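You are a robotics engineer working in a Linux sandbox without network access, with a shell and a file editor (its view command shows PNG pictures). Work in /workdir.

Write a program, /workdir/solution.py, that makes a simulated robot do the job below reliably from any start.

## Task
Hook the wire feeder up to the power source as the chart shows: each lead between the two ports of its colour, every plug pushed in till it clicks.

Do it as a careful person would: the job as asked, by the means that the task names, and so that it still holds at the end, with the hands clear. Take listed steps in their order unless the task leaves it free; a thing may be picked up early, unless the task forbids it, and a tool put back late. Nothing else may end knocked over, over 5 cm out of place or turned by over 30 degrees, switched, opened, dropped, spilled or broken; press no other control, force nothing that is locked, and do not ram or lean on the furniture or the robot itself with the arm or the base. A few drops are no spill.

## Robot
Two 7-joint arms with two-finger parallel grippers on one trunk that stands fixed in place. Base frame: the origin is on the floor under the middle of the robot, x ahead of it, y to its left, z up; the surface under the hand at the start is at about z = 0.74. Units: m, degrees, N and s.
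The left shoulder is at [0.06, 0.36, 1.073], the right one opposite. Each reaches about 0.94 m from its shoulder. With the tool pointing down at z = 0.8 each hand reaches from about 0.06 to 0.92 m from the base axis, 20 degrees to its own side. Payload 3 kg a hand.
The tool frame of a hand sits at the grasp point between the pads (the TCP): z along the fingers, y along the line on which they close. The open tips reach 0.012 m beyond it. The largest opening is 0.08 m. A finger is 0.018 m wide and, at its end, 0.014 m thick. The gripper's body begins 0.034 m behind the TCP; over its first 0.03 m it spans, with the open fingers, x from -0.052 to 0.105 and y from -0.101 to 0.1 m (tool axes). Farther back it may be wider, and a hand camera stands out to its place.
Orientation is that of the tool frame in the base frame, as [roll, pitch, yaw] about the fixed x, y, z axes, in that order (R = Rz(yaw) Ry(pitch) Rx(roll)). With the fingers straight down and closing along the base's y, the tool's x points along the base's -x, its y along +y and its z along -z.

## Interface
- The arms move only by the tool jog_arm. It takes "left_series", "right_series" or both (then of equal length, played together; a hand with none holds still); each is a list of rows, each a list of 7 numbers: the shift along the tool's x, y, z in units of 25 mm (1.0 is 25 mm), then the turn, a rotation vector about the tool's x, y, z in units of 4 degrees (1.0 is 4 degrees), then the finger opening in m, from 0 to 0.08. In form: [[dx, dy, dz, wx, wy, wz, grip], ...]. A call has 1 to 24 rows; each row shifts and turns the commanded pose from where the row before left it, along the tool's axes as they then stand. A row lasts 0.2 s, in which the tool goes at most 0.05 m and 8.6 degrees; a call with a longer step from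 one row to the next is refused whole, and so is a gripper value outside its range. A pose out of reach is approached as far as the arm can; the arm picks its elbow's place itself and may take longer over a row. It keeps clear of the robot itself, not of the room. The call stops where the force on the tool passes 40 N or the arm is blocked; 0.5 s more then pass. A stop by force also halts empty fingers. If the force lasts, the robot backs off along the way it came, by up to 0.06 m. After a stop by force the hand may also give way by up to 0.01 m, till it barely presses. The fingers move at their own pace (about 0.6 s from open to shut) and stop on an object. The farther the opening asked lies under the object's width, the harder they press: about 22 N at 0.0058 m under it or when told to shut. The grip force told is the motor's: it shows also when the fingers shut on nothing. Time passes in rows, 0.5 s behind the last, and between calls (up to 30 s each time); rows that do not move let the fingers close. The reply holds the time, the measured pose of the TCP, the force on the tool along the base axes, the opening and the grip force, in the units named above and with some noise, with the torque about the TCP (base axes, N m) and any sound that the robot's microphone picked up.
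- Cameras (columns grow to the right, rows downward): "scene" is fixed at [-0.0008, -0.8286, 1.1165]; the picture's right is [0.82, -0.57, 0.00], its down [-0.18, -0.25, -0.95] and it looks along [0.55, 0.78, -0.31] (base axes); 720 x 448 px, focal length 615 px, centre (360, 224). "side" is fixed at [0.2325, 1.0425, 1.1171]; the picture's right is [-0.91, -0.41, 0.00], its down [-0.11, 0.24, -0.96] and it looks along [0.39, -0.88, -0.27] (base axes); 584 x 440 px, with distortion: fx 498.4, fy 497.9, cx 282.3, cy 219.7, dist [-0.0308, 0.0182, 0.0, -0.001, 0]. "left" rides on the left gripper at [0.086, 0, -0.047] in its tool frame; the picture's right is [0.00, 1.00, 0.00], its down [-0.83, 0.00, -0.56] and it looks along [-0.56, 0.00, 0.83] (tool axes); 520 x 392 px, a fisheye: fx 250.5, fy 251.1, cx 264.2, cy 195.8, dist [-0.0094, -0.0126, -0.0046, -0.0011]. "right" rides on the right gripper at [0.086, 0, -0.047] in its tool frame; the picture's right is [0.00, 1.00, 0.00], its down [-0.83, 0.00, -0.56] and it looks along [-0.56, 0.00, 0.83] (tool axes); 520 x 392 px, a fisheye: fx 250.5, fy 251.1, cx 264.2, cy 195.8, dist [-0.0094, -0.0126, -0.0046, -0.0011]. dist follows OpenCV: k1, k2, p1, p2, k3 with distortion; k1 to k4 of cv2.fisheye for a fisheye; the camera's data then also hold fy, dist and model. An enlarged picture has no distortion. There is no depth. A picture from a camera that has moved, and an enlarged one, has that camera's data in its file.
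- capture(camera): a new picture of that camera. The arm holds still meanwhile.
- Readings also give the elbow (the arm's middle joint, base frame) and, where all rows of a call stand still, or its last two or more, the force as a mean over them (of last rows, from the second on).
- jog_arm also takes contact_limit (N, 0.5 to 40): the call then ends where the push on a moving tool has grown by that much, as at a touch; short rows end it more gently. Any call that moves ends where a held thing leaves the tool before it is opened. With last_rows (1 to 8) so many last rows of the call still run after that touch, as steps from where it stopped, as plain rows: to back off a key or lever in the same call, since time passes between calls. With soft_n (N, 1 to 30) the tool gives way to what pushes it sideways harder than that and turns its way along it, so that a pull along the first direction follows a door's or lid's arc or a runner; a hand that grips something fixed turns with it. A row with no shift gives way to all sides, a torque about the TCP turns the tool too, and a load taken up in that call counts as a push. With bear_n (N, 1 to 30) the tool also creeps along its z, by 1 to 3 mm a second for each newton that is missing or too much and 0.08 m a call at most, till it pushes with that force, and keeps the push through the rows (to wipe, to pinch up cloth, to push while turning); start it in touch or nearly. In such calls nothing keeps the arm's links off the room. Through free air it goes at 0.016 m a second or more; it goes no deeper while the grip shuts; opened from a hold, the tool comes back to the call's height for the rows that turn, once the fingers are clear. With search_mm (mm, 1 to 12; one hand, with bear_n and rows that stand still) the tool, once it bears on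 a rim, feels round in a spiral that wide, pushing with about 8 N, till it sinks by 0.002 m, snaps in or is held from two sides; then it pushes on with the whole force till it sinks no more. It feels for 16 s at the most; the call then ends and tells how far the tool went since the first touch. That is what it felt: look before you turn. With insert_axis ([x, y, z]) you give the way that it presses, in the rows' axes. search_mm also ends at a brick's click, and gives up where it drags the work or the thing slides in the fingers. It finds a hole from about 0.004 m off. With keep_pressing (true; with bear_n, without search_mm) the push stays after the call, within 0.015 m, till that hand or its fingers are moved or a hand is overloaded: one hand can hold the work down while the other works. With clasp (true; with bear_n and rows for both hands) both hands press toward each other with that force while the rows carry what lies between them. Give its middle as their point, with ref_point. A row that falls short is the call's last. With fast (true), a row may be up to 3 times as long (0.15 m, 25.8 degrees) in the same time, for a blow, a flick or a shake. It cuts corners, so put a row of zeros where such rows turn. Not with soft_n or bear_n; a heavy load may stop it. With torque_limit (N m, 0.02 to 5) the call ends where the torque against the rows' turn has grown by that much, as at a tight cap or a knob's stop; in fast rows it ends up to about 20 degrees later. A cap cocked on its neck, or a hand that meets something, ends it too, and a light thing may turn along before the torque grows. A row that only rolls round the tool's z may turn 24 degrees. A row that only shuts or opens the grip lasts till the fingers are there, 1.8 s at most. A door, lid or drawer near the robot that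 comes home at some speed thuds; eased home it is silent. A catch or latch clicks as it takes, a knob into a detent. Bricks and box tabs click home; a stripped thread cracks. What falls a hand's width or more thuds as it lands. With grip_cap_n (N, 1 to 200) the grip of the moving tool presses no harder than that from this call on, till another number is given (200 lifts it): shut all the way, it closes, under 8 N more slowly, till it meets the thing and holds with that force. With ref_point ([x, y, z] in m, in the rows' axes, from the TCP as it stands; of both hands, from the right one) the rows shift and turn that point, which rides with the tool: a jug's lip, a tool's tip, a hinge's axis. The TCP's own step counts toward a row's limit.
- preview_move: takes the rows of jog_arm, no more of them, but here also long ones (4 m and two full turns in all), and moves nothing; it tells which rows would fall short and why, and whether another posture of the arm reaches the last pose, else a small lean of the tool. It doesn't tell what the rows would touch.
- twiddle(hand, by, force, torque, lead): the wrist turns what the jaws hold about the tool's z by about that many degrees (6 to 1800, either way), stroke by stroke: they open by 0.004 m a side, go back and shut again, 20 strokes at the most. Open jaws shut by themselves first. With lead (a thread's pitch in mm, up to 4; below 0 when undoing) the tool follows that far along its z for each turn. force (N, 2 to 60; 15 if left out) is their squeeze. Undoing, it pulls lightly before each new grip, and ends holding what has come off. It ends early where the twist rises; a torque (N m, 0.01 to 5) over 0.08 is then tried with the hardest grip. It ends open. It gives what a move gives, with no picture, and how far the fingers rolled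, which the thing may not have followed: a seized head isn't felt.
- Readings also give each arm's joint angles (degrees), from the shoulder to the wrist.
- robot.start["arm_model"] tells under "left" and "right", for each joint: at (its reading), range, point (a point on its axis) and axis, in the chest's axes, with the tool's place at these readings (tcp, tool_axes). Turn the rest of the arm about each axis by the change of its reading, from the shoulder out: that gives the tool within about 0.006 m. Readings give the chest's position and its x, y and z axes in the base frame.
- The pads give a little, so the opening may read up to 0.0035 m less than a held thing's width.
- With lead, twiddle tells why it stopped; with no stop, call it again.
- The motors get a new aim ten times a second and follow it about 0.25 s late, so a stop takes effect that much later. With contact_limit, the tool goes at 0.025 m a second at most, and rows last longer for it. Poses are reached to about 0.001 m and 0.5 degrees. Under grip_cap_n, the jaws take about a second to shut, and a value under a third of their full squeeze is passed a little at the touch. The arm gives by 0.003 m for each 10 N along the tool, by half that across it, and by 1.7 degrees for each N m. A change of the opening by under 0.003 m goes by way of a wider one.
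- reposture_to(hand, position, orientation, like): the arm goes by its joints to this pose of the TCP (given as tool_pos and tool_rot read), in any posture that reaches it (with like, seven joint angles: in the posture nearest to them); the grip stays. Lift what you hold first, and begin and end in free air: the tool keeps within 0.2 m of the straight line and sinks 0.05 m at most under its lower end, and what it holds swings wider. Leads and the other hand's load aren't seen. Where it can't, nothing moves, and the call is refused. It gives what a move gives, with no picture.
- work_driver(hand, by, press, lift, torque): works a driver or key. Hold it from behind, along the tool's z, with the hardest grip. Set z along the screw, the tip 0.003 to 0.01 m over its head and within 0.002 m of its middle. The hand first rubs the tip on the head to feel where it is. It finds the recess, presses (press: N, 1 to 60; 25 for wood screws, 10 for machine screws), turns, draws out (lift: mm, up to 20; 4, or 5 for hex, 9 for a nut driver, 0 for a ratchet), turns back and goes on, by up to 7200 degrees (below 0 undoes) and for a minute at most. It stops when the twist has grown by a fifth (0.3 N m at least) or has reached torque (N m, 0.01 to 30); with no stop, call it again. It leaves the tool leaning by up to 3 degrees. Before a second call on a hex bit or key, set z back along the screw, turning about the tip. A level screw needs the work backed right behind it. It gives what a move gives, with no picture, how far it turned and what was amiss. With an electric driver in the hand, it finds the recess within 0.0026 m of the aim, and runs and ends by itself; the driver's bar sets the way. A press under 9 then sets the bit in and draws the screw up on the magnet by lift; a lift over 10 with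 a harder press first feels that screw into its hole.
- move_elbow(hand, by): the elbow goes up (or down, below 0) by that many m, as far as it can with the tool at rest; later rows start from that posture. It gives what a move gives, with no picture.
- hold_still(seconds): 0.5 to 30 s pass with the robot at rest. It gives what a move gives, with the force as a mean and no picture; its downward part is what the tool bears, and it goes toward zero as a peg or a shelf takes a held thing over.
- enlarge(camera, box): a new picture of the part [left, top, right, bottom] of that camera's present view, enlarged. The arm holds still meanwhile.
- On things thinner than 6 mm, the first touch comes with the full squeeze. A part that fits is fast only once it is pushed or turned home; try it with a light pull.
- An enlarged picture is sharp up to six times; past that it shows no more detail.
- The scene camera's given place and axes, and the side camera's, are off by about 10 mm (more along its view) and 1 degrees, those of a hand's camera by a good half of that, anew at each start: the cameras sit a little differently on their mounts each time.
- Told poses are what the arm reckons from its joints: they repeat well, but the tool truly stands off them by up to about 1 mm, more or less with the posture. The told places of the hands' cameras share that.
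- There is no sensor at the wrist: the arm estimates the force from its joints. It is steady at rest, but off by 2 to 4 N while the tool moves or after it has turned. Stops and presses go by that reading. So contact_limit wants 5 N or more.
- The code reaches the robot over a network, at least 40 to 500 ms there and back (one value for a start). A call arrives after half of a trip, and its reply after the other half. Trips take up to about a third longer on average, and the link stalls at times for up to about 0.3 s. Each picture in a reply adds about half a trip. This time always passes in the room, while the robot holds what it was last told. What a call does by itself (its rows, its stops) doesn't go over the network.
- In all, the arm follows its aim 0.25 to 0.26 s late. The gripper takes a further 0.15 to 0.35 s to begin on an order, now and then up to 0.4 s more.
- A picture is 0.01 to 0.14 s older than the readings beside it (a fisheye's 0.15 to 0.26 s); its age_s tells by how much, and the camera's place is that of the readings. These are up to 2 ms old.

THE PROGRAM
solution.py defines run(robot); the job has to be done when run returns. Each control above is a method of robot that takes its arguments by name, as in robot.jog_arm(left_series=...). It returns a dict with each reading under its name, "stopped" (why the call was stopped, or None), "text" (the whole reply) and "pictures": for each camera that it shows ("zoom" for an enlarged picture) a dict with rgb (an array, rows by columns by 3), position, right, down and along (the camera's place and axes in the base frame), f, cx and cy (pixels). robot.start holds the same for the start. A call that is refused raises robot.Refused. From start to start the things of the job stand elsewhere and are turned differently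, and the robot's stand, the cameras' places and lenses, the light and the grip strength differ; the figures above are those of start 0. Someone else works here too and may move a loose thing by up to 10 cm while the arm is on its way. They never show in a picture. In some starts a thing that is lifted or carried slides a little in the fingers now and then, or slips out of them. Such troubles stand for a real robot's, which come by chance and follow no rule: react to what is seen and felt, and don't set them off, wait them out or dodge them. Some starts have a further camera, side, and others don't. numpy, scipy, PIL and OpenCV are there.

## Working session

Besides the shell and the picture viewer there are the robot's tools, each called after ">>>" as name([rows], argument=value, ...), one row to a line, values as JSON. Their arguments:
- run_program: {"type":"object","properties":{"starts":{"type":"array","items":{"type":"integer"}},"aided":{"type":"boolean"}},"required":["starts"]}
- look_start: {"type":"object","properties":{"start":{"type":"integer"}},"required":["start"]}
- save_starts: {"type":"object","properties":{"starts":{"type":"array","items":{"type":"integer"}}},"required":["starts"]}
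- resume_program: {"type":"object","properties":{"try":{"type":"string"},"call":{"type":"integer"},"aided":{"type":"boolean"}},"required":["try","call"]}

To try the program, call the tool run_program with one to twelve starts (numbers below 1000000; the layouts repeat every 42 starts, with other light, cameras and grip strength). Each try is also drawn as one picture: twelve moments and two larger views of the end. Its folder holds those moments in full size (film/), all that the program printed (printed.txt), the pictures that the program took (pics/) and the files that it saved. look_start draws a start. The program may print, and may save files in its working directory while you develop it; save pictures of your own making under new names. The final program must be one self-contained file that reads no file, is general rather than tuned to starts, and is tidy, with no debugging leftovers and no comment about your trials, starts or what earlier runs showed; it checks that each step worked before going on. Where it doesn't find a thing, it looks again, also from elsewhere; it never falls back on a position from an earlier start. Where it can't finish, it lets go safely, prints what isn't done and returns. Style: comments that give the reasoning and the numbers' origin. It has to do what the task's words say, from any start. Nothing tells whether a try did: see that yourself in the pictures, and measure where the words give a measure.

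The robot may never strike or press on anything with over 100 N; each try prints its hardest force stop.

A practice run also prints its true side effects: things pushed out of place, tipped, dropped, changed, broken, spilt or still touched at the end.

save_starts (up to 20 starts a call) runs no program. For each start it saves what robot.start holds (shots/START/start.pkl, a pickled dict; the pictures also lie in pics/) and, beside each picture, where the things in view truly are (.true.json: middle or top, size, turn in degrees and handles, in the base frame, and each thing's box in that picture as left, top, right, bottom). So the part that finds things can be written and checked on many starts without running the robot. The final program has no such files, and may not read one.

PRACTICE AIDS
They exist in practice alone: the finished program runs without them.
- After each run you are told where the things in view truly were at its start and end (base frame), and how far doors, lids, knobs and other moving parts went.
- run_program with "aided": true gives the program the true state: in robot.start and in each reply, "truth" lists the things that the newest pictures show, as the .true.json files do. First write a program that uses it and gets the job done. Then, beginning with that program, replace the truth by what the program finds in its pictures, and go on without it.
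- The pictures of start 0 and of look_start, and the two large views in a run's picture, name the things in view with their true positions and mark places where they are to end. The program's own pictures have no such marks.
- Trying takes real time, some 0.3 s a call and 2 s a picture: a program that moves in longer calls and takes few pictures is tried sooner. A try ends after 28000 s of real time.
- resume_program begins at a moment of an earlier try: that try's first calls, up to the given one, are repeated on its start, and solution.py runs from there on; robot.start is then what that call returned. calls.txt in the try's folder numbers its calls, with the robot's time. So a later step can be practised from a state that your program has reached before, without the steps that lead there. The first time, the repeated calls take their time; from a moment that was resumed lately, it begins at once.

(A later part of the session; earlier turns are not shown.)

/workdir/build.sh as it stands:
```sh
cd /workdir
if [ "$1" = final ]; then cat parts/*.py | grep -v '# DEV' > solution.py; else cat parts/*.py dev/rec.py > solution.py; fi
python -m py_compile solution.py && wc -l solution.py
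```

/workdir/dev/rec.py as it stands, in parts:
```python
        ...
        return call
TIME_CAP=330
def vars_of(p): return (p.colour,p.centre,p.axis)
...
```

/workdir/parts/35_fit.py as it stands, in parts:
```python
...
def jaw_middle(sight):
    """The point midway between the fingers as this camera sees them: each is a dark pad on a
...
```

```bash
cd /workdir; cat parts/30_sight.py parts/35_fit.py
```

```text
# ---------------------------------------------------------------- finding the leads

# Colours as log ratios to the bench's (brightness, blue/red, green/magenta), which cancels
# exposure and colour cast: mean and spread, measured in the hand cameras' pictures.
TO_RATIOS = np.float32([[1 / 3, -1, -0.5], [1 / 3, 0, 1], [1 / 3, 1, -0.5]])
PAINTS = {
    "bench": ((-0.10, 0.00, 0.00), (0.28, 0.030, 0.03)),
    "black": ((-0.85, 0.06, -0.02), (0.30, 0.035, 0.03)),
    "grey": ((0.05, 0.135, -0.02), (0.28, 0.035, 0.03)),
    "green": ((-0.45, 0.29, 0.56), (0.35, 0.100, 0.16)),
    "blue": ((-0.30, 1.15, -0.05), (0.35, 0.300, 0.06)),
    "red": ((-0.50, -0.98, -0.48), (0.35, 0.250, 0.14)),
    "brass": ((-0.50, -0.65, 0.16), (0.50, 0.180, 0.07))}
LINKS = 28  # straight pieces in which a cable is traced
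SURE = 0.6  # a lead in plain view scores 0.7 to 0.9, one with a hidden plug less than this


class Sight(View):
    """A view with each pixel's probability of showing each paint. `bench_logs` is the bench's
    colour to this camera, for a picture that shows too little of it."""

    def __init__(self, picture, mount, tool, gap, site, bench_logs):
        super().__init__(picture, mount)
        self.tool, self.gap = tool, gap
        logs = np.log(cv2.GaussianBlur(self.rgb.astype(np.float32), (0, 0), 0.7) + 8)
        bench = site.grid(0.01, (-0.32, -0.06), 0.7, 0.0)
        bench = bench[self.weight(bench) > 0]
        self.bench_logs = np.median(self.sample(logs, bench), axis=0) if len(bench) > 100 else bench_logs
        self.ratios = (logs - self.bench_logs) @ TO_RATIOS
        odds = {name: np.exp(-0.5 * (((self.ratios - np.float32(mean)) / np.float32(spread)) ** 2).sum(2))
                for name, (mean, spread) in PAINTS.items()}
        total = sum(odds.values()) + 0.003
        self.paint = {name: value / total for name, value in odds.items()}
        # Where blue blurs into the bench it passes through the grey lead's colour.
        self.paint["grey"] *= 1 - cv2.dilate(self.paint["blue"], np.ones((5, 5)))
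        self.smooth = {}

    def blurred(self, pixels):
        """The ratios blurred by about that many pixels, and by how many exactly."""
        sigma = 1.4 ** round(np.log(max(pixels, 0.7)) / np.log(1.4))
        if sigma not in self.smooth:
            self.smooth[sigma] = cv2.GaussianBlur(self.ratios, (0, 0), sigma)
        return self.smooth[sigma], sigma

    def weight(self, points):
        """How well these points are seen: 0 outside the picture and behind the hand itself."""
        rays = points - self.position
        distance = np.linalg.norm(rays, axis=-1)
        pixels = self.project(points)
        inside = np.all((pixels > 0) & (pixels < np.array(self.rgb.shape[1::-1]) - 1), axis=-1)
        axes = hand_axes(*self.tool[3:])
        eye, local = (self.position - self.tool[:3]) @ axes, rays @ axes
        share = (0.01 - eye[0]) / np.minimum(local[..., 0], -1e-6)  # of the way, at the fingers
        y, z = eye[1] + share * local[..., 1], eye[2] + share * local[..., 2]
        finger = (np.abs(np.abs(y) - self.gap / 2 - 0.012) < 0.016) & (z < 0.015)
        hidden = (share < 1) & (finger | (z < -0.028))
        return (inside & ~hidden & (rays @ self.axes[2] > 0.54 * distance)) / distance ** 4


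def seen(sights, paint, points):
    """Probability of `paint` at these points, averaged over the sights that show them."""
    weights = np.array([sight.weight(points) for sight in sights])
    values = np.array([sight.sample(sight.paint[paint], points) for sight in sights])
    return (weights * values).sum(0) / (weights.sum(0) + 1e-6)


def painted(sights, plug):
    """How much of this plug's body shows its paint."""
    body = plug.at(np.linspace(plug.shape.rear + 0.003, plug.shape.collar - 0.003, 8))
    return float(np.mean([sight.sample(sight.paint[plug.colour], body) for sight in sights]))


def plug_template(colour):
    """What a plug shows from above, as (paint, value without it, value with it, points)."""
    s = SHAPES[colour]
    barrel = np.linspace(s.neck + 0.002, s.collar - 0.002, 5)
    tail = s.rear - np.array([0.003, 0.009, 0.015])
    beside = [(t, side * (s.radius + 0.005)) for t in barrel[::2] for side in (-1, 1)]
    beside += [(t, side * 0.010) for t in tail[:2] for side in (-1, 1)]
    beside += [(s.tip + 0.007, side) for side in (-0.004, 0, 0.004)]
    return [(colour, 0.0, 1.0, [(t, side * s.radius) for t in barrel for side in (-0.65, 0, 0.65)]),
            ("grey" if colour == "grey" else "brass", 0.3, 1.0,
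             [(t, 0) for t in np.linspace(s.shoulder + 0.003, s.tip - 0.003, 3)]),
            (colour, 0.4, 1.0, [(t, 0) for t in tail]),
            (colour, 1.0, 0.25, beside)]


def find_plugs(sights, colour, site):
    """(score, plug) pairs of what may be loose plugs, best first; 1 is a perfect match."""
    step, axes = 0.003, heading(np.arange(0, 360, 6))
    frames = np.stack([axes, np.cross(UP, axes)], 1)[..., :2]
    matches = []
    for raised in (0.001, 0.012, 0.024):  # a plug may lie on other leads
        grid = site.grid(step, (site.edge - site.mid[0] - 0.03, 0.2), 0.72, SHAPES[colour].radius + raised)
        maps = {paint: seen(sights, paint, grid).astype(np.float32) for paint in (colour, "brass")}
        blob = (ndimage.gaussian_filter(maps[colour], 0.004 / step) > 0.45) & (site.room(grid) > 0.005)
        cells = np.argwhere(blob & (grid[..., 0] > site.edge))
        if len(cells):
            scores = 1 - 4 * raised
            for paint, without, present, points in plug_template(colour):
                pixels = np.float32(cells)[:, None, None] + np.float32(np.array(points) @ frames / step)
                scores = scores * (without + (present - without) * sample_pixels(maps[paint], pixels[..., ::-1]).mean(-1))
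            matches += zip(scores.max(1), grid[tuple(cells.T)], axes[scores.argmax(1)])
    found = []
    for score, centre, axis in sorted(matches, key=lambda match: -match[0]):
        if score < 0.2 or len(found) == 10:
            break
        if all(np.linalg.norm((centre - plug.centre)[:2]) > 0.018 for _, plug in found):
            found.append((float(score), Plug(colour, centre, axis)))
    return found


def trace(sights, first, ends, site):
    """Follow the cable from the plug `first`: a beam search in space for a smooth line of the
    right length that has the lead's paint, with none on either side, and if possible arrives at
    one of `ends` (score, plug). Returns the share seen, the points and the end arrived at."""
    shape = first.shape
    step, floor = (LEAD_LENGTH + 2 * shape.rear) / LINKS, site.bench + shape.lead_radius
    turns, tilts = np.radians(np.meshgrid([-36, -24, -14, -6, 0, 6, 14, 24, 36], [-14, 0, 14])).reshape(2, -1)
    paths, score, shown = first.at(shape.rear)[None, None], np.zeros(1), np.zeros(1)
    yaw, pitch = np.radians([first.yaw + 180]), np.radians([-first.pitch])
    for left in range(LINKS - 2, -1, -1):
        parent = np.repeat(np.arange(len(paths)), len(turns))
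        bend = np.tile(turns ** 2 + tilts ** 2, len(paths))
        yaw, pitch = (yaw[:, None] + turns).ravel(), (pitch[:, None] + tilts).ravel()
        start = paths[parent, -1]
        overhang = np.maximum(site.edge - start[:, 0], 0)
        pitch = np.maximum(pitch, np.arcsin(np.clip((floor - 0.8 * overhang - start[:, 2]) / step, -1, 1)))
        way = direction(np.degrees(yaw), np.degrees(pitch))
        point, side = start + step * way, np.cross(UP, way) * (shape.lead_radius + 0.003)
        values = seen(sights, first.colour, np.array([point, start + step / 2 * way, point + side, point - side]))
        ridge = values[:2].mean(0) - 0.6 * values[2:].mean(0)
        ridge = np.where(overhang > 0, 0.3 + 0.7 * ridge, ridge)  # the floor looks like the grey or black lead
        ridge = np.where(site.room(point) > 0, ridge, -1)
        score = score[parent] + ridge - 1.5 * bend - 4 * np.abs(point[:, 2] - floor)
        prizes = [np.zeros(len(point))]  # for arriving nowhere, then at each end still within reach
        for value, end in ends:
            short = np.maximum(np.linalg.norm(point - end.at(shape.rear - step), axis=1) - left * step, 0)
            prizes.append(12 * value - (short / 0.012) ** 2 - (left == 0) * 5 * (1 - way @ end.axis))
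        order = np.argsort(-score - np.max(prizes, axis=0))[:1500]
        # One path to a cell keeps rivals alive past crossings and hidden stretches.
        cell = np.rint(np.column_stack([point / [0.004, 0.004, 0.008], yaw / 0.25])[order])
        keep = order[np.sort(np.unique(cell @ [1, 1e3, 1e6, 1e9], return_index=True)[1])[:120]]
        paths = np.concatenate([paths[parent[keep]], point[keep, None]], 1)
        score, shown, yaw, pitch = score[keep], shown[parent[keep]] + ridge[keep], yaw[keep], pitch[keep]
    onward = heading(np.degrees(yaw[0]))
    hidden = Plug(first.colour, paths[0, -1] + (step - shape.rear) * onward + 0.005 * UP, onward)
    value, last = [(0.0, hidden), *ends][np.argmax(prizes, axis=0)[keep[0]]]
    return shown[0] / LINKS, np.vstack([paths[0], last.at(shape.rear)]), (value, last)


# `plugs` are the power source's and the feeder's; `line` runs from the one's tip to the other's.
Lead = namedtuple("Lead", "plugs line score")


def find_lead(sights, colour, seated, site):
    """The lead of this colour, whose ends listed in `seated` are in their ports, or None."""
    ends = [(9.0, site.home(colour, end)) for end in seated]
    if len(seated) < 2:
        ends += find_plugs(sights, colour, site)
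    leads = []
    for value, first in ends[:1 if seated else 3]:
        share, cable, (other, last) = trace(sights, first, [e for e in ends if e[1] is not first], site)
        line = np.vstack([first.at([first.shape.tip, 0]), cable, last.at([0, last.shape.tip])])
        # The left plug goes to the left machine, as crossing the ends would kink the lead.
        order = 1 if (seated[0] == 0 if seated else first.centre[1] > last.centre[1]) else -1
        leads.append(Lead([first, last][::order], line[::order], 0.65 * share + 0.35 * min(value, other, 1.0)))
        if leads[-1].score > SURE:
            break
    return max(leads, key=lambda lead: lead.score, default=None)


def count_under(sights, leads):
    """{(a, b): how often lead a passes under lead b}, by the paint that shows at each crossing."""
    under = Counter()
    for a, b in combinations(leads, 2):
        for i, j in np.argwhere(crossings(leads[a].line, leads[b].line)):
            sight = max(sights, key=lambda sight: sight.weight(leads[a].line[i]))
            near = [sight.project(ndimage.zoom(leads[c].line[max(k - 2, 0):k + 4], (12, 1), order=1))
                    for c, k in ((a, i), (b, j))]
            pixel = near[0][np.linalg.norm(near[0][:, None] - near[1], axis=-1).min(1).argmin()]
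            patch = pixel + np.array([[0, 0], [1, 0], [-1, 0], [0, 1], [0, -1]])
            under[tuple(sorted((a, b), key=lambda c: sample_pixels(sight.paint[c], patch).sum()))] += 1
    return under


# ---------------------------------------------------------------- exact poses

def frame_toward(centre, axis, eye):
    """Rows: the plug's axis, across it, and square to it toward the eye."""
    across = unit(np.cross(eye - centre, axis))
    return np.stack([axis, across, np.cross(axis, across)], -2)


def profile(s):
    return [(s.rear - 0.005, s.rear, s.lead_radius, s.lead_radius),
            (s.rear, s.neck, s.lead_radius + 0.0008, 0.83 * s.radius),
            (s.neck, s.collar, s.radius, s.radius),
            (s.collar, s.shoulder, 0.97 * s.radius, 0.97 * s.radius),
            (s.shoulder, s.tip - 0.001, s.pin_radius, s.pin_radius)]


def outline(plug, eye):
    """Points and tangents, in `frame_toward`, of the plug's edges that the eye can see."""
    eye = frame_toward(plug.centre, plug.axis, eye) @ (eye - plug.centre)
    parts = profile(plug.shape)
    points, tangents = [], []
    for a, b, r, q in parts:
        grazing = (r + (q - r) / (b - a) * (eye[0] - a)) / eye[2]
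        for side in (-1, 1) if abs(grazing) < 1 else ():
            out = np.array([0, side * np.sqrt(1 - grazing ** 2), grazing])
            line = np.linspace([a, 0, 0] + r * out, [b, 0, 0] + q * out, 2 * int((b - a) / 0.002) + 1)[1::2]
            points += list(line)
            tangents += [unit(line[-1] - line[0])] * len(line)
    for station, r in [part[::2] for part in parts[1:3]] + [part[1::2] for part in parts[2:]]:
        for angle in np.arange(0, 2 * np.pi, 0.0015 / r):
            points.append([station, r * np.sin(angle), r * np.cos(angle)])
            tangents.append([0, np.cos(angle), -np.sin(angle)])
    points = np.array(points)
    rays = points + np.linspace(0.001, 0.05, 50)[:, None, None] * unit(eye - points)
    radius = np.interp(rays[..., 0], np.ravel([p[:2] for p in parts]), np.ravel([p[2:] for p in parts]), right=0)
    visible = (np.hypot(rays[..., 1], rays[..., 2]) > radius - 0.0002).all(0)
    return points[visible], np.array(tangents)[visible]


def fit_plug(sights, guess, spread):
    """(score, plug): the pose near `guess` whose outline lies on edges and holds the plug's paint.
    `spread` is the doubt along the plug, across it and upward (m), and in yaw and pitch."""
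    ways = np.array([heading(guess.yaw), heading(guess.yaw + 90), UP])
    s, random = guess.shape, np.random.default_rng(0)
    body = np.array([[t, u * s.radius, 0.5 * s.radius] for u in (-0.7, 0, 0.7)
                     for t in np.linspace(s.neck + 0.001, s.collar - 0.003, 5)] + [[s.rear + 0.003, 0, 0]])

    def poses(x):
        x = x * spread
        return guess.centre + x[..., :3] @ ways, direction(guess.yaw + x[..., 3], guess.pitch + x[..., 4])

    def match(sight, x, blur):
        plug, (centres, axes) = Plug(guess.colour, *poses(x.mean(0))), poses(x)
        points, tangents = outline(plug, sight.position)
        frame = frame_toward(plug.centre, plug.axis, sight.position)
        along = np.diff(sight.project(plug.centre + np.array([points, points + 1e-4 * tangents]) @ frame), axis=0)[0]
        size = np.linalg.norm(along, axis=1)
        image, sigma = sight.blurred(blur * size.max() / 1e-4)
        frames = frame_toward(centres, axes, sight.position)
        pixels = sight.project(centres[:, None] + points @ frames)
        offset = sigma * unit(along)[:, ::-1] * [1, -1]
        step = np.linalg.norm((sample_pixels(image, pixels + offset) - sample_pixels(image, pixels - offset))
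                              * np.float32([1, 2, 2]), axis=-1)
        paint = sight.sample(sight.paint[guess.colour], centres[:, None] + body @ frames).mean(1)
        return 0.8 * (step / (step + 0.15)) @ size / size.sum() + 0.2 * paint

    def rate(x, blur):
        return np.mean([match(sight, x, blur) for sight in sights], axis=0) - 0.002 * (x * x).sum(1)

    # Cross-entropy search, coarse to fine, from the best few of a wide scatter.
    scatter = random.normal(size=(1500, 5))
    found = []
    for mean in scatter[np.argsort(-rate(scatter, 0.0008))[:5]]:
        covariance = np.eye(5) * 0.25 ** 2
        for blur in np.repeat([0.0008, 0.0004, 0.0002], 3):
            x = random.multivariate_normal(mean, covariance, 160)
            scores = rate(x, blur)
            best = x[np.argsort(-scores)[:20]]
            covariance = (best - mean).T @ (best - mean) / len(best) + 0.15 * covariance
            mean = best.mean(0)
        found.append((float(scores.max()), Plug(guess.colour, *poses(mean))))
    return max(found, key=lambda pair: pair[0])


def register(view, panel, ways, reach):
    """(score, shift): the shift of a panel along two ways, up to `reach`, that lays its white
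    outlines on their picture. Parts of outlines will do; a whole one scores about 1."""
    angles = np.linspace(0, 2 * np.pi, 48, endpoint=False)
    spokes = np.stack([np.cos(angles), np.sin(angles)], 1) @ [heading(panel[3] + 90), UP]
    pixel = np.linalg.norm(panel[:3] - view.position) / view.focal[0]
    radii = RING_RADIUS - 0.0007 + np.array([0, -1, 1]) * (0.0012 + pixel)
    points = (port_centres(panel)[:, None] + radii[:, None, None, None] * spokes).reshape(3, -1, 3)
    image = cv2.GaussianBlur(log_grey(view), (0, 0), 0.0003 / pixel)
    shift = np.zeros(3)
    for span in (np.linspace(-1, 1, 25), np.linspace(-1, 1, 11) / 12):
        shifts = shift + reach * np.stack(np.meshgrid(span, span), -1).reshape(-1, 2) @ ways
        ring, inner, outer = view.sample(image, points[:, None] + shifts[:, None])
        ridge = np.tanh(np.maximum(ring - inner, 0) / 0.2) * np.tanh(np.maximum(ring - outer, 0) / 0.5)
        scores = (ridge * (np.minimum(inner, outer) > 2)).sum(1) / len(angles)
        shift = shifts[scores.argmax()]
    return float(scores.max()), shift


def jaw_middle(sight):
    """The point midway between the fingers as this camera sees them: each is a dark pad on a
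    white back, and that boundary shows against any background."""
    axes, step = hand_axes(*sight.tool[3:]), 0.0001
    ys = np.arange(-350, 351) * step
    face = np.stack(np.broadcast_arrays(0.009, ys[:, None], np.linspace(-0.003, 0.006, 10)), -1)
    rise = ndimage.gaussian_filter1d(sight.sample(log_grey(sight), sight.tool[:3] + face @ axes.T).mean(1), 3, order=1)
    edges = [ys[np.argmax(side * rise * (np.abs(side * ys - sight.gap / 2 - 0.011) < 0.006))] for side in (-1, 1)]
    return sight.tool[:3] + np.mean(edges) * axes[:, 1]
```

```bash
cd /workdir; sed -i 's/^TIME_CAP=330/TIME_CAP=1800/' dev/rec.py
python - <<'E'
s=open('parts/35_fit.py').read()
i=s.index('\n\ndef jaw_middle')
open('dev/jaw_middle.txt','w').write(s[i:])
open('parts/35_fit.py','w').write(s[:i])
E
tail -5 parts/35_fit.py; bash build.sh; cat dev/short.py; cat dev/show_plan.py; cat dev/t_plan.py
```

```text
        ring, inner, outer = view.sample(image, points[:, None] + shifts[:, None])
        ridge = np.tanh(np.maximum(ring - inner, 0) / 0.2) * np.tanh(np.maximum(ring - outer, 0) / 0.5)
        scores = (ridge * (np.minimum(inner, outer) > 2)).sum(1) / len(angles)
        shift = shifts[scores.argmax()]
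    return float(scores.max()), shift
1389 solution.py
import sys,re
def short(run,width=260,lo=0,hi=99):
    out=[];cur=''
    for l in open(f'/workdir/runs/{run}/log.txt'):
        l=l.rstrip(); w=l.split()
        if not w or w[0] in('.','PANEL','CAL'): continue
        nums=lambda s:[float(x) for x in re.findall(r'-?\d+\.?\d*',s)]
        if w[0]=='PLAN': out.append(cur); cur=f'{len(out)}|{w[1]} {w[3]}{w[4][0]} {w[5]} '+(''.join(w[6:]).replace("'",'') if w[6]!='[]' else '')
        elif w[0]=='LOCATE':
            n=nums(l); cur+=f' L{n[0]:.2f}'+(f'/p{n[1]:.1f}' if n[1]<0.8 else '')+(f' err{n[5:]}' if len(n)>5 and (max(map(abs,n[5:8]))>2.5 or max(map(abs,n[8:]))>4) else '')
        elif w[0]=='BLOCKED': cur+=' B%.0f'%nums(l)[2]
        elif w[0]=='GRIP': cur+=' g'+w[1]
        elif w[0]=='REG': n=nums(l); cur+=' r%.1f'%n[0]
        elif w[0]=='HELD': n=nums(l); cur+=' H%.2f/%.1f(%.0f,%.0f,%.0f y%.0f p%.0f)'%tuple(n[:7])+(' e(%.1f,%.1f,%.1f,%d,%d)'%tuple(n[7:12]) if len(n)>7 else '')
        elif w[0]=='ENTER':
            n=nums(l)
            if n[3]>=8: cur+=' miss'
        elif w[0]=='PUSH':
            n=nums(l); cur=re.sub(r' P[^ ]*$','',cur)+' P%.0f/%.0f%s'%(n[0],-n[1],'!' if 'True' in l else '')
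        elif w[0]=='RESULT': cur+=' ok' if w[1]=='True' else ' FAIL'
        elif w[0]=='INSPECT': cur+=('\n  I' if w[1]=='black' and w[2]=='0' else '')+f' {w[3]}/{w[4][:3]}/{w[5]}'
        elif w[0]=='!':
            for k,t in (('pop','POP'),('thud','THUD'),('left the tool','SLIP'),('passed its limit','FORCE'),('out of reach','REACH'),('blocked','ARMBLOCK')):
                if k in l: cur+=' '+t
            if not re.search('snap|pop|thud|left the tool|passed its|out of reach|as much as was asked',l): cur+=' <'+l[:150]+'>'
        elif w[0]=='?': cur+=' <'+l[:150]+'>'
        elif w[0].isupper(): cur+=' '+l.strip()[:60]
    out.append(cur)
    return ['\n'.join(x[:width] for x in o.split('\n')) for o in out[lo:hi] if o]
if __name__=='__main__':
    for run in sys.argv[1:]: print('==',run); print('\n'.join(short(run)))
from off import *
def frames(run,res=0.003):
    R=records(run); panels,mounts=cal(R); site=Site(panels,ORDER); ims=[];lab=[];S=[]
    for r in R:
        if r['kind']=='pic' and 'look_down' in r['stack']: S.append(r)
        if r['kind']=='plan':
            G=site.grid(res,(-0.42,0.1),0.6,0.01)[::-1,::-1]; V=[sight(x,mounts,site) for x in S]; S=[]
            W=np.array([v.weight(G) for v in V]); im=np.take_along_axis(np.array([v.sample(v.rgb,G)*(150/np.exp(v.bench_logs)) for v in V]),W.argmax(0)[None,...,None],0)[0]
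            im=np.clip(im[...,::-1],0,255).astype(np.uint8).copy(); px=lambda p:np.rint((G[0,0,:2]-p[...,:2])[...,::-1]/res).astype(np.int32)
            for c,(l,s) in r['leads'].items():
                if s<SURE: cv2.polylines(im,[px(l)],False,(255,0,255),1)
            if r['move']:
                m=Move(*r['move']); a=r['leads'][m.colour][0][[0,1,*range(2,31,2),31,32]][::1-2*m.end][m.point]; b=site.port(m.colour,m.end) if m.target is None else m.target
                cv2.arrowedLine(im,tuple(px(a)),tuple(px(b)),(0,255,255),1,tipLength=0.05)
            ims.append(im); lab.append(f"{run[9:]}.{len(ims)}")
    return ims,lab
if __name__=='__main__':
    ims=[];lab=[]; res=float(os.environ.get('RES',0.003))
    for a in sys.argv[1:]:
        run,*rg=a.split(':'); i,l=frames(run,res); sl=slice(int(rg[0])-1,int(rg[-1])) if rg else slice(None); ims+=i[sl]; lab+=l[sl]
    mont(ims,int(round(1600/(1.2/res))),'/tmp/a.png',labels=lab)
from layouts import *
def picture(site,lies,under,title):
    mid=site.mid
    im=np.full((150,300,3),255,np.uint8); px=lambda p:np.rint(np.stack([150-(p[...,1]-mid[1])*260,28-(p[...,0]-mid[0])*260],-1)).astype(np.int32)
    e=px(np.array([site.edge,0]))[1]; cv2.line(im,(0,e),(400,e),(200,200,200),1); cv2.rectangle(im,(0,0),(299,149),(0,0,0),1)
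    for m in (0,1):
        for c in COLOURS: cv2.circle(im,tuple(px(site.port(c,m))),4,BGR[c],1)
    for l in sorted(lies,key=lambda l:-sum(p[0]==l.colour for p in under)):
        cv2.polylines(im,[px(l.line)],False,BGR[l.colour],2)
        for a in (l.line[:3],l.line[-3:]): cv2.polylines(im,[px(a)],False,BGR[l.colour],4)
    cv2.putText(im,title,(4,12),0,0.4,(0,0,0),1); return im
def start(s):
    T=layout(s); P=true_plugs(T); src=[t for t in T if t['name'] in ('power source','wire feeder')]
    if not src: src=[dict(name='power source',yaw=-90,centre=np.mean([p.centre for p in P if p.colour=='red'],0)+[0.195+0.09,0.14,0])]
    src=src[0]; face=np.array(src['centre'])-0.195*heading(src['yaw']+90); mid=face-[0,0.14 if src['name']=='power source' else -0.14,0]
    site=Site([np.array([mid[0],mid[1]+0.14-0.28*m,0.785,0]) for m in (0,1)],ORDER); site.edge=mid[0]-0.345
    a=site.cells-site.mid; site.standing=(a[...,1]>0.42)&(a[...,0]>0.03); site.map_machines(); lies=[]
    for c in COLOURS:
        Q=sorted([p for p in P if p.colour==c],key=lambda p:-p.centre[1]); cv=lead_curve(*Q); d=np.r_[0,np.linalg.norm(np.diff(cv,axis=0),axis=1).cumsum()]
        cv=np.stack([np.interp(np.linspace(0,d[-1],15),d,cv[:,i]) for i in range(3)],1); cv[1:-1,2]=0.744
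        lies.append(Lie(c,np.vstack([Q[0].at([0.033,0]),cv,Q[1].at([0,0.033])]),(0,1),0.004))
    rank=dict(grey=0,blue=0,red=1,green=1,black=2)
    return site,lies,{(a.colour,b.colour) for a in lies for b in lies if rank[a.colour]<rank[b.colour] and crossings(a.line,b.line).any()}
if __name__=='__main__':
  ims=[]
  for s in map(int,sys.argv[1:]):
    site,lies,under=start(s); n=Counter(); out=[]; t0=time.time(); ims.append(picture(site,lies,under,f'start {s}'))
    while any(l.loose for l in lies) and len(out)<22:
        m=choose_move(site,lies,under,lambda m:0.3*n[m.colour,m.end]*(m.target is not None)); cost,total,carry,k=choose_move.last
        if not out: print(s,'%.0fs total %.1f'%(time.time()-t0,total),end=': ')
        n[m.colour,m.end]+=1; lies,under=carry.outcome(k,lies,under); lies=[Lie(l.colour,l.line,l.loose,0.004) for l in lies]
        out.append(f"{dict(black='K',grey='G',green='N',blue='U',red='R')[m.colour]}{m.end}"+('' if m.target is None else '~' if m.point==1 else f't{m.point}')+(f'({cost:.1f})' if cost>0.25 else ''))
        ims.append(picture(site,lies,under,out[-1]+m.hand))
    print(*out,flush=True)
    while len(ims)%6: ims.append(ims[0]*0)
  mont(ims[:48],6,'/tmp/a.png')
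```

>>> run_program(starts=[1,3,5,8,9,12,15,18], aided=true)

```text
start 1: the program ran to its end; ended at 1677 s after 1119 calls; force stops 20, the hardest at 58 N; side effects: none; picture: runs/010_start1/film.png
truly, at the start (base frame, m): blue water hose middle [0.297, 0.302, 0.745]; blue plug middle [0.443, 0.28, 0.749], turned -123.0 degrees; blue plug middle [0.375, 0.176, 0.749], turned -123.0 degrees; black welding cable middle [0.267, 0.047, 0.746]; black plug middle [0.401, 0.11, 0.752], turned -90.0 degrees; black plug middle [0.402, -0.014, 0.752], turned -90.0 degrees; red water hose middle [0.276, -0.155, 0.749]; red plug middle [0.396, -0.069, 0.749], turned -77.0 degrees; red plug middle [0.421, -0.19, 0.749], turned -84.0 degrees; grey control lead middle [0.272, -0.163, 0.745]; grey plug middle [0.414, -0.131, 0.751], turned -101.0 degrees; grey plug middle [0.387, -0.253, 0.751], turned -102.0 degrees; green gas hose middle [0.403, -0.479, 0.745]; green plug middle [0.546, -0.442, 0.749], turned -100.0 degrees; green plug middle [0.523, -0.564, 0.749], turned -100.0 degrees; power source middle [0.719, 0.029, 0.886], turned -90.0 degrees
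truly, at the end (base frame, m): blue water hose middle [0.364, -0.183, 0.757]; blue plug middle [0.397, 0.029, 0.751], turned -38.0 degrees; blue plug middle [0.513, -0.33, 0.784], turned -97.0 degrees; black welding cable middle [0.345, 0.031, 0.759]; black plug middle [0.504, 0.125, 0.784], turned -89.0 degrees; black plug middle [0.262, -0.051, 0.753], turned -162.0 degrees; red water hose middle [0.39, -0.176, 0.76]; red plug middle [0.51, -0.07, 0.784], turned -89.0 degrees; red plug middle [0.523, -0.282, 0.784], turned -97.0 degrees; grey control lead middle [0.396, -0.028, 0.759]; grey plug middle [0.504, 0.077, 0.783], turned -89.0 degrees; grey plug middle [0.532, -0.135, 0.783], turned -97.0 degrees; green gas hose middle [0.398, -0.093, 0.765]; green plug middle [0.507, 0.028, 0.783], turned -89.0 degrees; green plug middle [0.526, -0.233, 0.784], turned -97.0 degrees; hook-up chart middle [0.704, 0.422, 0.847], turned -106.0 degrees
Stopped: too many attempts. Not plugged in: black at the right machine, blue at the left machine.

start 3: the program ran to its end; ended at 1822 s after 1123 calls; force stops 9, the hardest at 62 N; side effects: none; picture: runs/010_start3/film.png
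truly, at the start (base frame, m): blue water hose middle [0.313, 0.227, 0.741]; blue plug middle [0.454, 0.268, 0.749], turned -98.0 degrees; blue plug middle [0.436, 0.145, 0.749], turned -98.0 degrees; black welding cable middle [0.321, 0.135, 0.745]; black plug middle [0.449, 0.211, 0.752], turned -83.0 degrees; black plug middle [0.46, 0.088, 0.752], turned -85.0 degrees; red water hose middle [0.415, -0.009, 0.745]; red plug middle [0.549, 0.055, 0.749], turned -89.0 degrees; red plug middle [0.55, -0.069, 0.749], turned -89.0 degrees; grey control lead middle [0.428, -0.215, 0.745]; grey plug middle [0.556, -0.144, 0.751], turned -86.0 degrees; grey plug middle [0.563, -0.269, 0.751], turned -84.0 degrees; green gas hose middle [0.489, -0.34, 0.746]; green plug middle [0.634, -0.358, 0.749], turned -121.0 degrees; green plug middle [0.569, -0.464, 0.749], turned -122.0 degrees; power source middle [0.825, 0.119, 0.886], turned -90.0 degrees
truly, at the end (base frame, m): blue water hose middle [0.463, -0.008, 0.782]; blue plug middle [0.614, 0.07, 0.784], turned 90.0 degrees; blue plug middle [0.361, -0.096, 0.75], turned 179.0 degrees; black welding cable middle [0.514, 0.056, 0.765]; black plug middle [0.61, 0.217, 0.783], turned -89.0 degrees; black plug middle [0.599, -0.103, 0.783], turned -94.0 degrees; red water hose middle [0.485, -0.084, 0.758]; red plug middle [0.615, 0.021, 0.784], turned -90.0 degrees; red plug middle [0.598, -0.201, 0.784], turned -94.0 degrees; grey control lead middle [0.413, 0.037, 0.757]; grey plug middle [0.546, -0.009, 0.753], turned 74.0 degrees; grey plug middle [0.479, -0.063, 0.751], turned 55.0 degrees; green gas hose middle [0.453, -0.209, 0.762]; green plug middle [0.471, -0.104, 0.749], turned -57.0 degrees; green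 plug middle [0.601, -0.152, 0.784], turned -95.0 degrees
Stopped: too many attempts. Not plugged in: black at the right machine, grey at the left machine, grey at the right machine, green at the left machine, green at the right machine, blue at the right machine, red at the right machine.

start 5: the program ran to its end; ended at 624 s after 421 calls; force stops 0; side effects: none; picture: runs/010_start5/film.png
truly, at the start (base frame, m): blue water hose middle [0.406, 0.173, 0.745]; blue plug middle [0.542, 0.231, 0.749], turned -92.0 degrees; blue plug middle [0.538, 0.107, 0.749], turned -92.0 degrees; black welding cable middle [0.345, 0.085, 0.748]; black plug middle [0.473, 0.161, 0.752], turned -85.0 degrees; black plug middle [0.484, 0.037, 0.752], turned -85.0 degrees; red water hose middle [0.417, -0.078, 0.747]; red plug middle [0.551, -0.009, 0.749], turned -84.0 degrees; red plug middle [0.551, -0.132, 0.749], turned -86.0 degrees; grey control lead middle [0.411, -0.186, 0.745]; grey plug middle [0.556, -0.201, 0.751], turned -121.0 degrees; grey plug middle [0.492, -0.307, 0.751], turned -121.0 degrees; green gas hose middle [0.389, -0.394, 0.745]; green plug middle [0.536, -0.4, 0.749], turned -117.0 degrees; green plug middle [0.479, -0.51, 0.749], turned -117.0 degrees; power source middle [0.839, 0.085, 0.886], turned -87.0 degrees
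truly, at the end (base frame, m): blue water hose middle [0.551, -0.121, 0.771]; blue plug middle [0.632, 0.026, 0.784], turned -87.0 degrees; blue plug middle [0.646, -0.307, 0.784], turned -92.0 degrees; black welding cable middle [0.536, -0.002, 0.766]; black plug middle [0.62, 0.172, 0.784], turned -86.0 degrees; black plug middle [0.646, -0.16, 0.784], turned -92.0 degrees; red water hose middle [0.518, -0.134, 0.762]; red plug middle [0.634, -0.023, 0.784], turned -87.0 degrees; red plug middle [0.647, -0.258, 0.784], turned -92.0 degrees; grey control lead middle [0.515, -0.001, 0.764]; grey plug middle [0.623, 0.123, 0.784], turned -86.0 degrees; grey plug middle [0.648, -0.111, 0.784], turned -92.0 degrees; green gas hose middle [0.522, -0.071, 0.769]; green plug middle [0.628, 0.075, 0.784], turned -87.0 degrees; green plug middle [0.648, -0.209, 0.784], turned -92.0 degrees; hook-up chart middle [0.73, 0.412, 0.847], turned -103.0 degrees
All ten plugs have clicked into the ports of their colours.

start 8: the program ran to its end; ended at 1770 s after 1210 calls; force stops 93, the hardest at 56 N; side effects: none; picture: runs/010_start8/film.png
truly, at the start (base frame, m): blue water hose middle [0.412, 0.441, 0.743]; blue plug middle [0.559, 0.423, 0.749], turned -122.0 degrees; blue plug middle [0.494, 0.317, 0.749], turned -122.0 degrees; black welding cable middle [0.469, 0.181, 0.746]; black plug middle [0.585, 0.272, 0.752], turned -76.0 degrees; black plug middle [0.614, 0.152, 0.752], turned -76.0 degrees; red water hose middle [0.521, 0.046, 0.746]; red plug middle [0.659, 0.1, 0.749], turned -94.0 degrees; red plug middle [0.651, -0.024, 0.749], turned -94.0 degrees; grey control lead middle [0.487, -0.058, 0.745]; grey plug middle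 [0.607, 0.024, 0.751], turned -81.0 degrees; grey plug middle [0.627, -0.099, 0.751], turned -81.0 degrees; green gas hose middle [0.49, -0.395, 0.745]; green plug middle [0.606, -0.304, 0.749], turned -77.0 degrees; green plug middle [0.634, -0.425, 0.749], turned -77.0 degrees; wire feeder middle [0.947, -0.123, 0.866], turned -94.0 degrees
truly, at the end (base frame, m): blue water hose middle [0.609, -0.043, 0.766]; blue plug middle [0.7, 0.121, 0.784], turned -88.0 degrees; blue plug middle [0.73, -0.203, 0.784], turned -95.0 degrees; black welding cable middle [0.618, 0.095, 0.768]; black plug middle [0.691, 0.268, 0.784], turned -87.0 degrees; black plug middle [0.738, -0.056, 0.784], turned -95.0 degrees; red water hose middle [0.595, -0.042, 0.757]; red plug middle [0.701, 0.072, 0.784], turned -89.0 degrees; red plug middle [0.734, -0.155, 0.784], turned -95.0 degrees; grey control lead middle [0.513, 0.21, 0.755]; grey plug middle [0.694, 0.219, 0.784], turned -88.0 degrees; grey plug middle [0.511, 0.052, 0.751], turned -155.0 degrees; green gas hose middle [0.558, -0.156, 0.769]; green plug middle [0.612, -0.291, 0.749], turned 59.0 degrees; green plug middle [0.737, -0.106, 0.784], turned -94.0 degrees
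Stopped: too many attempts. Not plugged in: grey at the right machine, green at the left machine.

start 9: the program ran to its end; ended at 1862 s after 1259 calls; force stops 5, the hardest at 58 N; side effects: none; picture: runs/010_start9/film.png
truly, at the start (base frame, m): blue water hose middle [0.288, 0.141, 0.744]; blue plug middle [0.408, 0.227, 0.749], turned -79.0 degrees; blue plug middle [0.432, 0.105, 0.749], turned -79.0 degrees; black welding cable middle [0.311, 0.099, 0.747]; black plug middle [0.448, 0.156, 0.752], turned -93.0 degrees; black plug middle [0.441, 0.032, 0.752], turned -93.0 degrees; red water hose middle [0.377, -0.092, 0.747]; red plug middle [0.508, -0.019, 0.749], turned -86.0 degrees; red plug middle [0.514, -0.143, 0.749], turned -88.0 degrees; grey control lead middle [0.348, -0.12, 0.745]; grey plug middle [0.486, -0.075, 0.751], turned -96.0 degrees; grey plug middle [0.471, -0.198, 0.751], turned -96.0 degrees; green gas hose middle [0.287, -0.314, 0.744]; green plug middle [0.418, -0.247, 0.749], turned -88.0 degrees; green plug middle [0.423, -0.371, 0.749], turned -88.0 degrees; power source middle [0.796, 0.081, 0.886], turned -87.0 degrees
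truly, at the end (base frame, m): blue water hose middle [0.506, -0.134, 0.766]; blue plug middle [0.588, 0.022, 0.784], turned -87.0 degrees; blue plug middle [0.57, -0.296, 0.784], turned -95.0 degrees; black welding cable middle [0.453, 0.043, 0.758]; black plug middle [0.577, 0.168, 0.784], turned -86.0 degrees; black plug middle [0.548, -0.133, 0.754], turned -118.0 degrees; red water hose middle [0.264, -0.196, 0.742]; red plug middle [0.335, -0.081, 0.75], turned -55.0 degrees; red plug middle [0.435, -0.222, 0.749], turned -84.0 degrees; grey control lead middle [0.472, -0.036, 0.784]; grey plug middle [0.578, 0.119, 0.782], turned -85.0 degrees; grey plug middle [0.524, -0.203, 0.751], turned -135.0 degrees; green gas hose middle [0.465, -0.055, 0.758]; green plug middle [0.585, 0.071, 0.784], turned -87.0 degrees; green plug middle [0.578, -0.198, 0.784], turned -96.0 degrees; hook-up chart middle [0.676, 0.465, 0.847], turned -98.0 degrees
Stopped: too many attempts. Not plugged in: black at the right machine, grey at the right machine, blue at the right machine, red at the left machine, red at the right machine.

start 12: the program ran to its end; ended at 846 s after 504 calls; force stops 6, the hardest at 49 N; side effects: none; picture: runs/010_start12/film.png
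truly, at the start (base frame, m): blue water hose middle [0.454, 0.268, 0.745]; blue plug middle [0.581, 0.343, 0.749], turned -84.0 degrees; blue plug middle [0.594, 0.22, 0.749], turned -84.0 degrees; black welding cable middle [0.337, 0.098, 0.746]; black plug middle [0.485, 0.108, 0.752], turned -111.0 degrees; black plug middle [0.44, -0.007, 0.752], turned -111.0 degrees; red water hose middle [0.417, -0.102, 0.745]; red plug middle [0.552, -0.039, 0.749], turned -90.0 degrees; red plug middle [0.552, -0.163, 0.749], turned -90.0 degrees; grey control lead middle [0.384, -0.277, 0.745]; grey plug middle [0.52, -0.225, 0.751], turned -94.0 degrees; grey plug middle [0.511, -0.349, 0.751], turned -94.0 degrees; green gas hose middle [0.4, -0.352, 0.746]; green plug middle [0.535, -0.292, 0.749], turned -91.0 degrees; green plug middle [0.533, -0.416, 0.749], turned -91.0 degrees; power source middle [0.825, 0.019, 0.886], turned -90.0 degrees
truly, at the end (base frame, m): blue water hose middle [0.506, -0.176, 0.767]; blue plug middle [0.615, -0.03, 0.784], turned -90.0 degrees; blue plug middle [0.603, -0.357, 0.784], turned -99.0 degrees; black welding cable middle [0.514, -0.043, 0.764]; black plug middle [0.611, 0.116, 0.784], turned -89.0 degrees; black plug middle [0.622, -0.211, 0.784], turned -100.0 degrees; red water hose middle [0.491, -0.186, 0.758]; red plug middle [0.615, -0.079, 0.784], turned -90.0 degrees; red plug middle [0.61, -0.309, 0.784], turned -99.0 degrees; grey control lead middle [0.499, -0.049, 0.764]; grey plug middle [0.611, 0.068, 0.784], turned -90.0 degrees; grey plug middle [0.629, -0.163, 0.785], turned -99.0 degrees; green gas hose middle [0.502, -0.135, 0.77]; green plug middle [0.614, 0.019, 0.784], turned -90.0 degrees;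 green plug middle [0.617, -0.26, 0.784], turned -99.0 degrees
All ten plugs have clicked into the ports of their colours.

start 15: the program ran to its end; ended at 1474 s after 970 calls; force stops 25, the hardest at 49 N; side effects: none; picture: runs/010_start15/film.png
truly, at the start (base frame, m): blue water hose middle [0.382, 0.493, 0.745]; blue plug middle [0.529, 0.481, 0.749], turned -119.0 degrees; blue plug middle [0.469, 0.373, 0.749], turned -119.0 degrees; black welding cable middle [0.313, 0.261, 0.746]; black plug middle [0.459, 0.243, 0.752], turned -122.0 degrees; black plug middle [0.394, 0.137, 0.752], turned -122.0 degrees; red water hose middle [0.377, 0.04, 0.745]; red plug middle [0.505, 0.12, 0.749], turned -86.0 degrees; red plug middle [0.513, -0.003, 0.749], turned -86.0 degrees; grey control lead middle [0.313, -0.116, 0.745]; grey plug middle [0.398, 0.002, 0.751], turned -61.0 degrees; grey plug middle [0.459, -0.106, 0.751], turned -61.0 degrees; green gas hose middle [0.283, -0.362, 0.744]; green plug middle [0.405, -0.28, 0.749], turned -81.0 degrees; green plug middle [0.425, -0.402, 0.749], turned -81.0 degrees; hook-up chart middle [0.724, 0.53, 0.847], turned -97.0 degrees
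truly, at the end (base frame, m): blue water hose middle [0.464, -0.03, 0.772]; blue plug middle [0.567, 0.122, 0.784], turned -90.0 degrees; blue plug middle [0.565, -0.207, 0.784], turned -91.0 degrees; black welding cable middle [0.467, 0.109, 0.765]; black plug middle [0.564, 0.269, 0.783], turned -90.0 degrees; black plug middle [0.561, -0.06, 0.784], turned -91.0 degrees; red water hose middle [0.445, -0.044, 0.759]; red plug middle [0.566, 0.073, 0.784], turned -91.0 degrees; red plug middle [0.565, -0.158, 0.784], turned -90.0 degrees; grey control lead middle [0.492, 0.103, 0.777]; grey plug middle [0.548, 0.238, 0.753], turned -90.0 degrees; grey plug middle [0.561, -0.011, 0.784], turned -90.0 degrees; green gas hose middle [0.455, 0.013, 0.767]; green plug middle [0.566, 0.171, 0.784], turned -89.0 degrees; green plug middle [0.564, -0.109, 0.784], turned -90.0 degrees
Stopped: too many attempts. Not plugged in: grey at the left machine.

start 18: the program ran to its end; ended at 1706 s after 1010 calls; force stops 7, the hardest at 55 N; side effects: none; picture: runs/010_start18/film.png
truly, at the start (base frame, m): blue water hose middle [0.437, 0.047, 0.745]; blue plug middle [0.563, 0.127, 0.749], turned -85.0 degrees; blue plug middle [0.576, 0.004, 0.749], turned -83.0 degrees; black welding cable middle [0.4, 0.021, 0.748]; black plug middle [0.539, 0.075, 0.752], turned -93.0 degrees; black plug middle [0.53, -0.048, 0.752], turned -94.0 degrees; red water hose middle [0.465, -0.187, 0.745]; red plug middle [0.588, -0.104, 0.749], turned -81.0 degrees; red plug middle [0.608, -0.227, 0.749], turned -81.0 degrees; grey control lead middle [0.418, -0.35, 0.745]; grey plug middle [0.541, -0.272, 0.751], turned -83.0 degrees; grey plug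 middle [0.556, -0.395, 0.751], turned -83.0 degrees; green gas hose middle [0.402, -0.569, 0.745]; green plug middle [0.494, -0.454, 0.749], turned -63.0 degrees; green plug middle [0.549, -0.565, 0.749], turned -63.0 degrees; wire feeder middle [0.864, -0.321, 0.866], turned -92.0 degrees
truly, at the end (base frame, m): blue water hose middle [0.551, -0.233, 0.778]; blue plug middle [0.665, -0.081, 0.784], turned -89.0 degrees; blue plug middle [0.65, -0.409, 0.784], turned -94.0 degrees; black welding cable middle [0.506, -0.189, 0.763]; black plug middle [0.487, -0.15, 0.755], turned -103.0 degrees; black plug middle [0.652, -0.262, 0.784], turned -93.0 degrees; red water hose middle [0.537, -0.235, 0.759]; red plug middle [0.665, -0.129, 0.784], turned -90.0 degrees; red plug middle [0.652, -0.36, 0.784], turned -93.0 degrees; grey control lead middle [0.538, -0.092, 0.788]; grey plug middle [0.655, -0.214, 0.784], turned 88.0 degrees; grey plug middle [0.661, 0.018, 0.783], turned 89.0 degrees; green gas hose middle [0.541, -0.168, 0.78]; green plug middle [0.663, -0.032, 0.784], turned -89.0 degrees; green plug middle [0.653, -0.311, 0.784], turned -93.0 degrees
Stopped: too many attempts. Not plugged in: black at the left machine, black at the right machine.
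```

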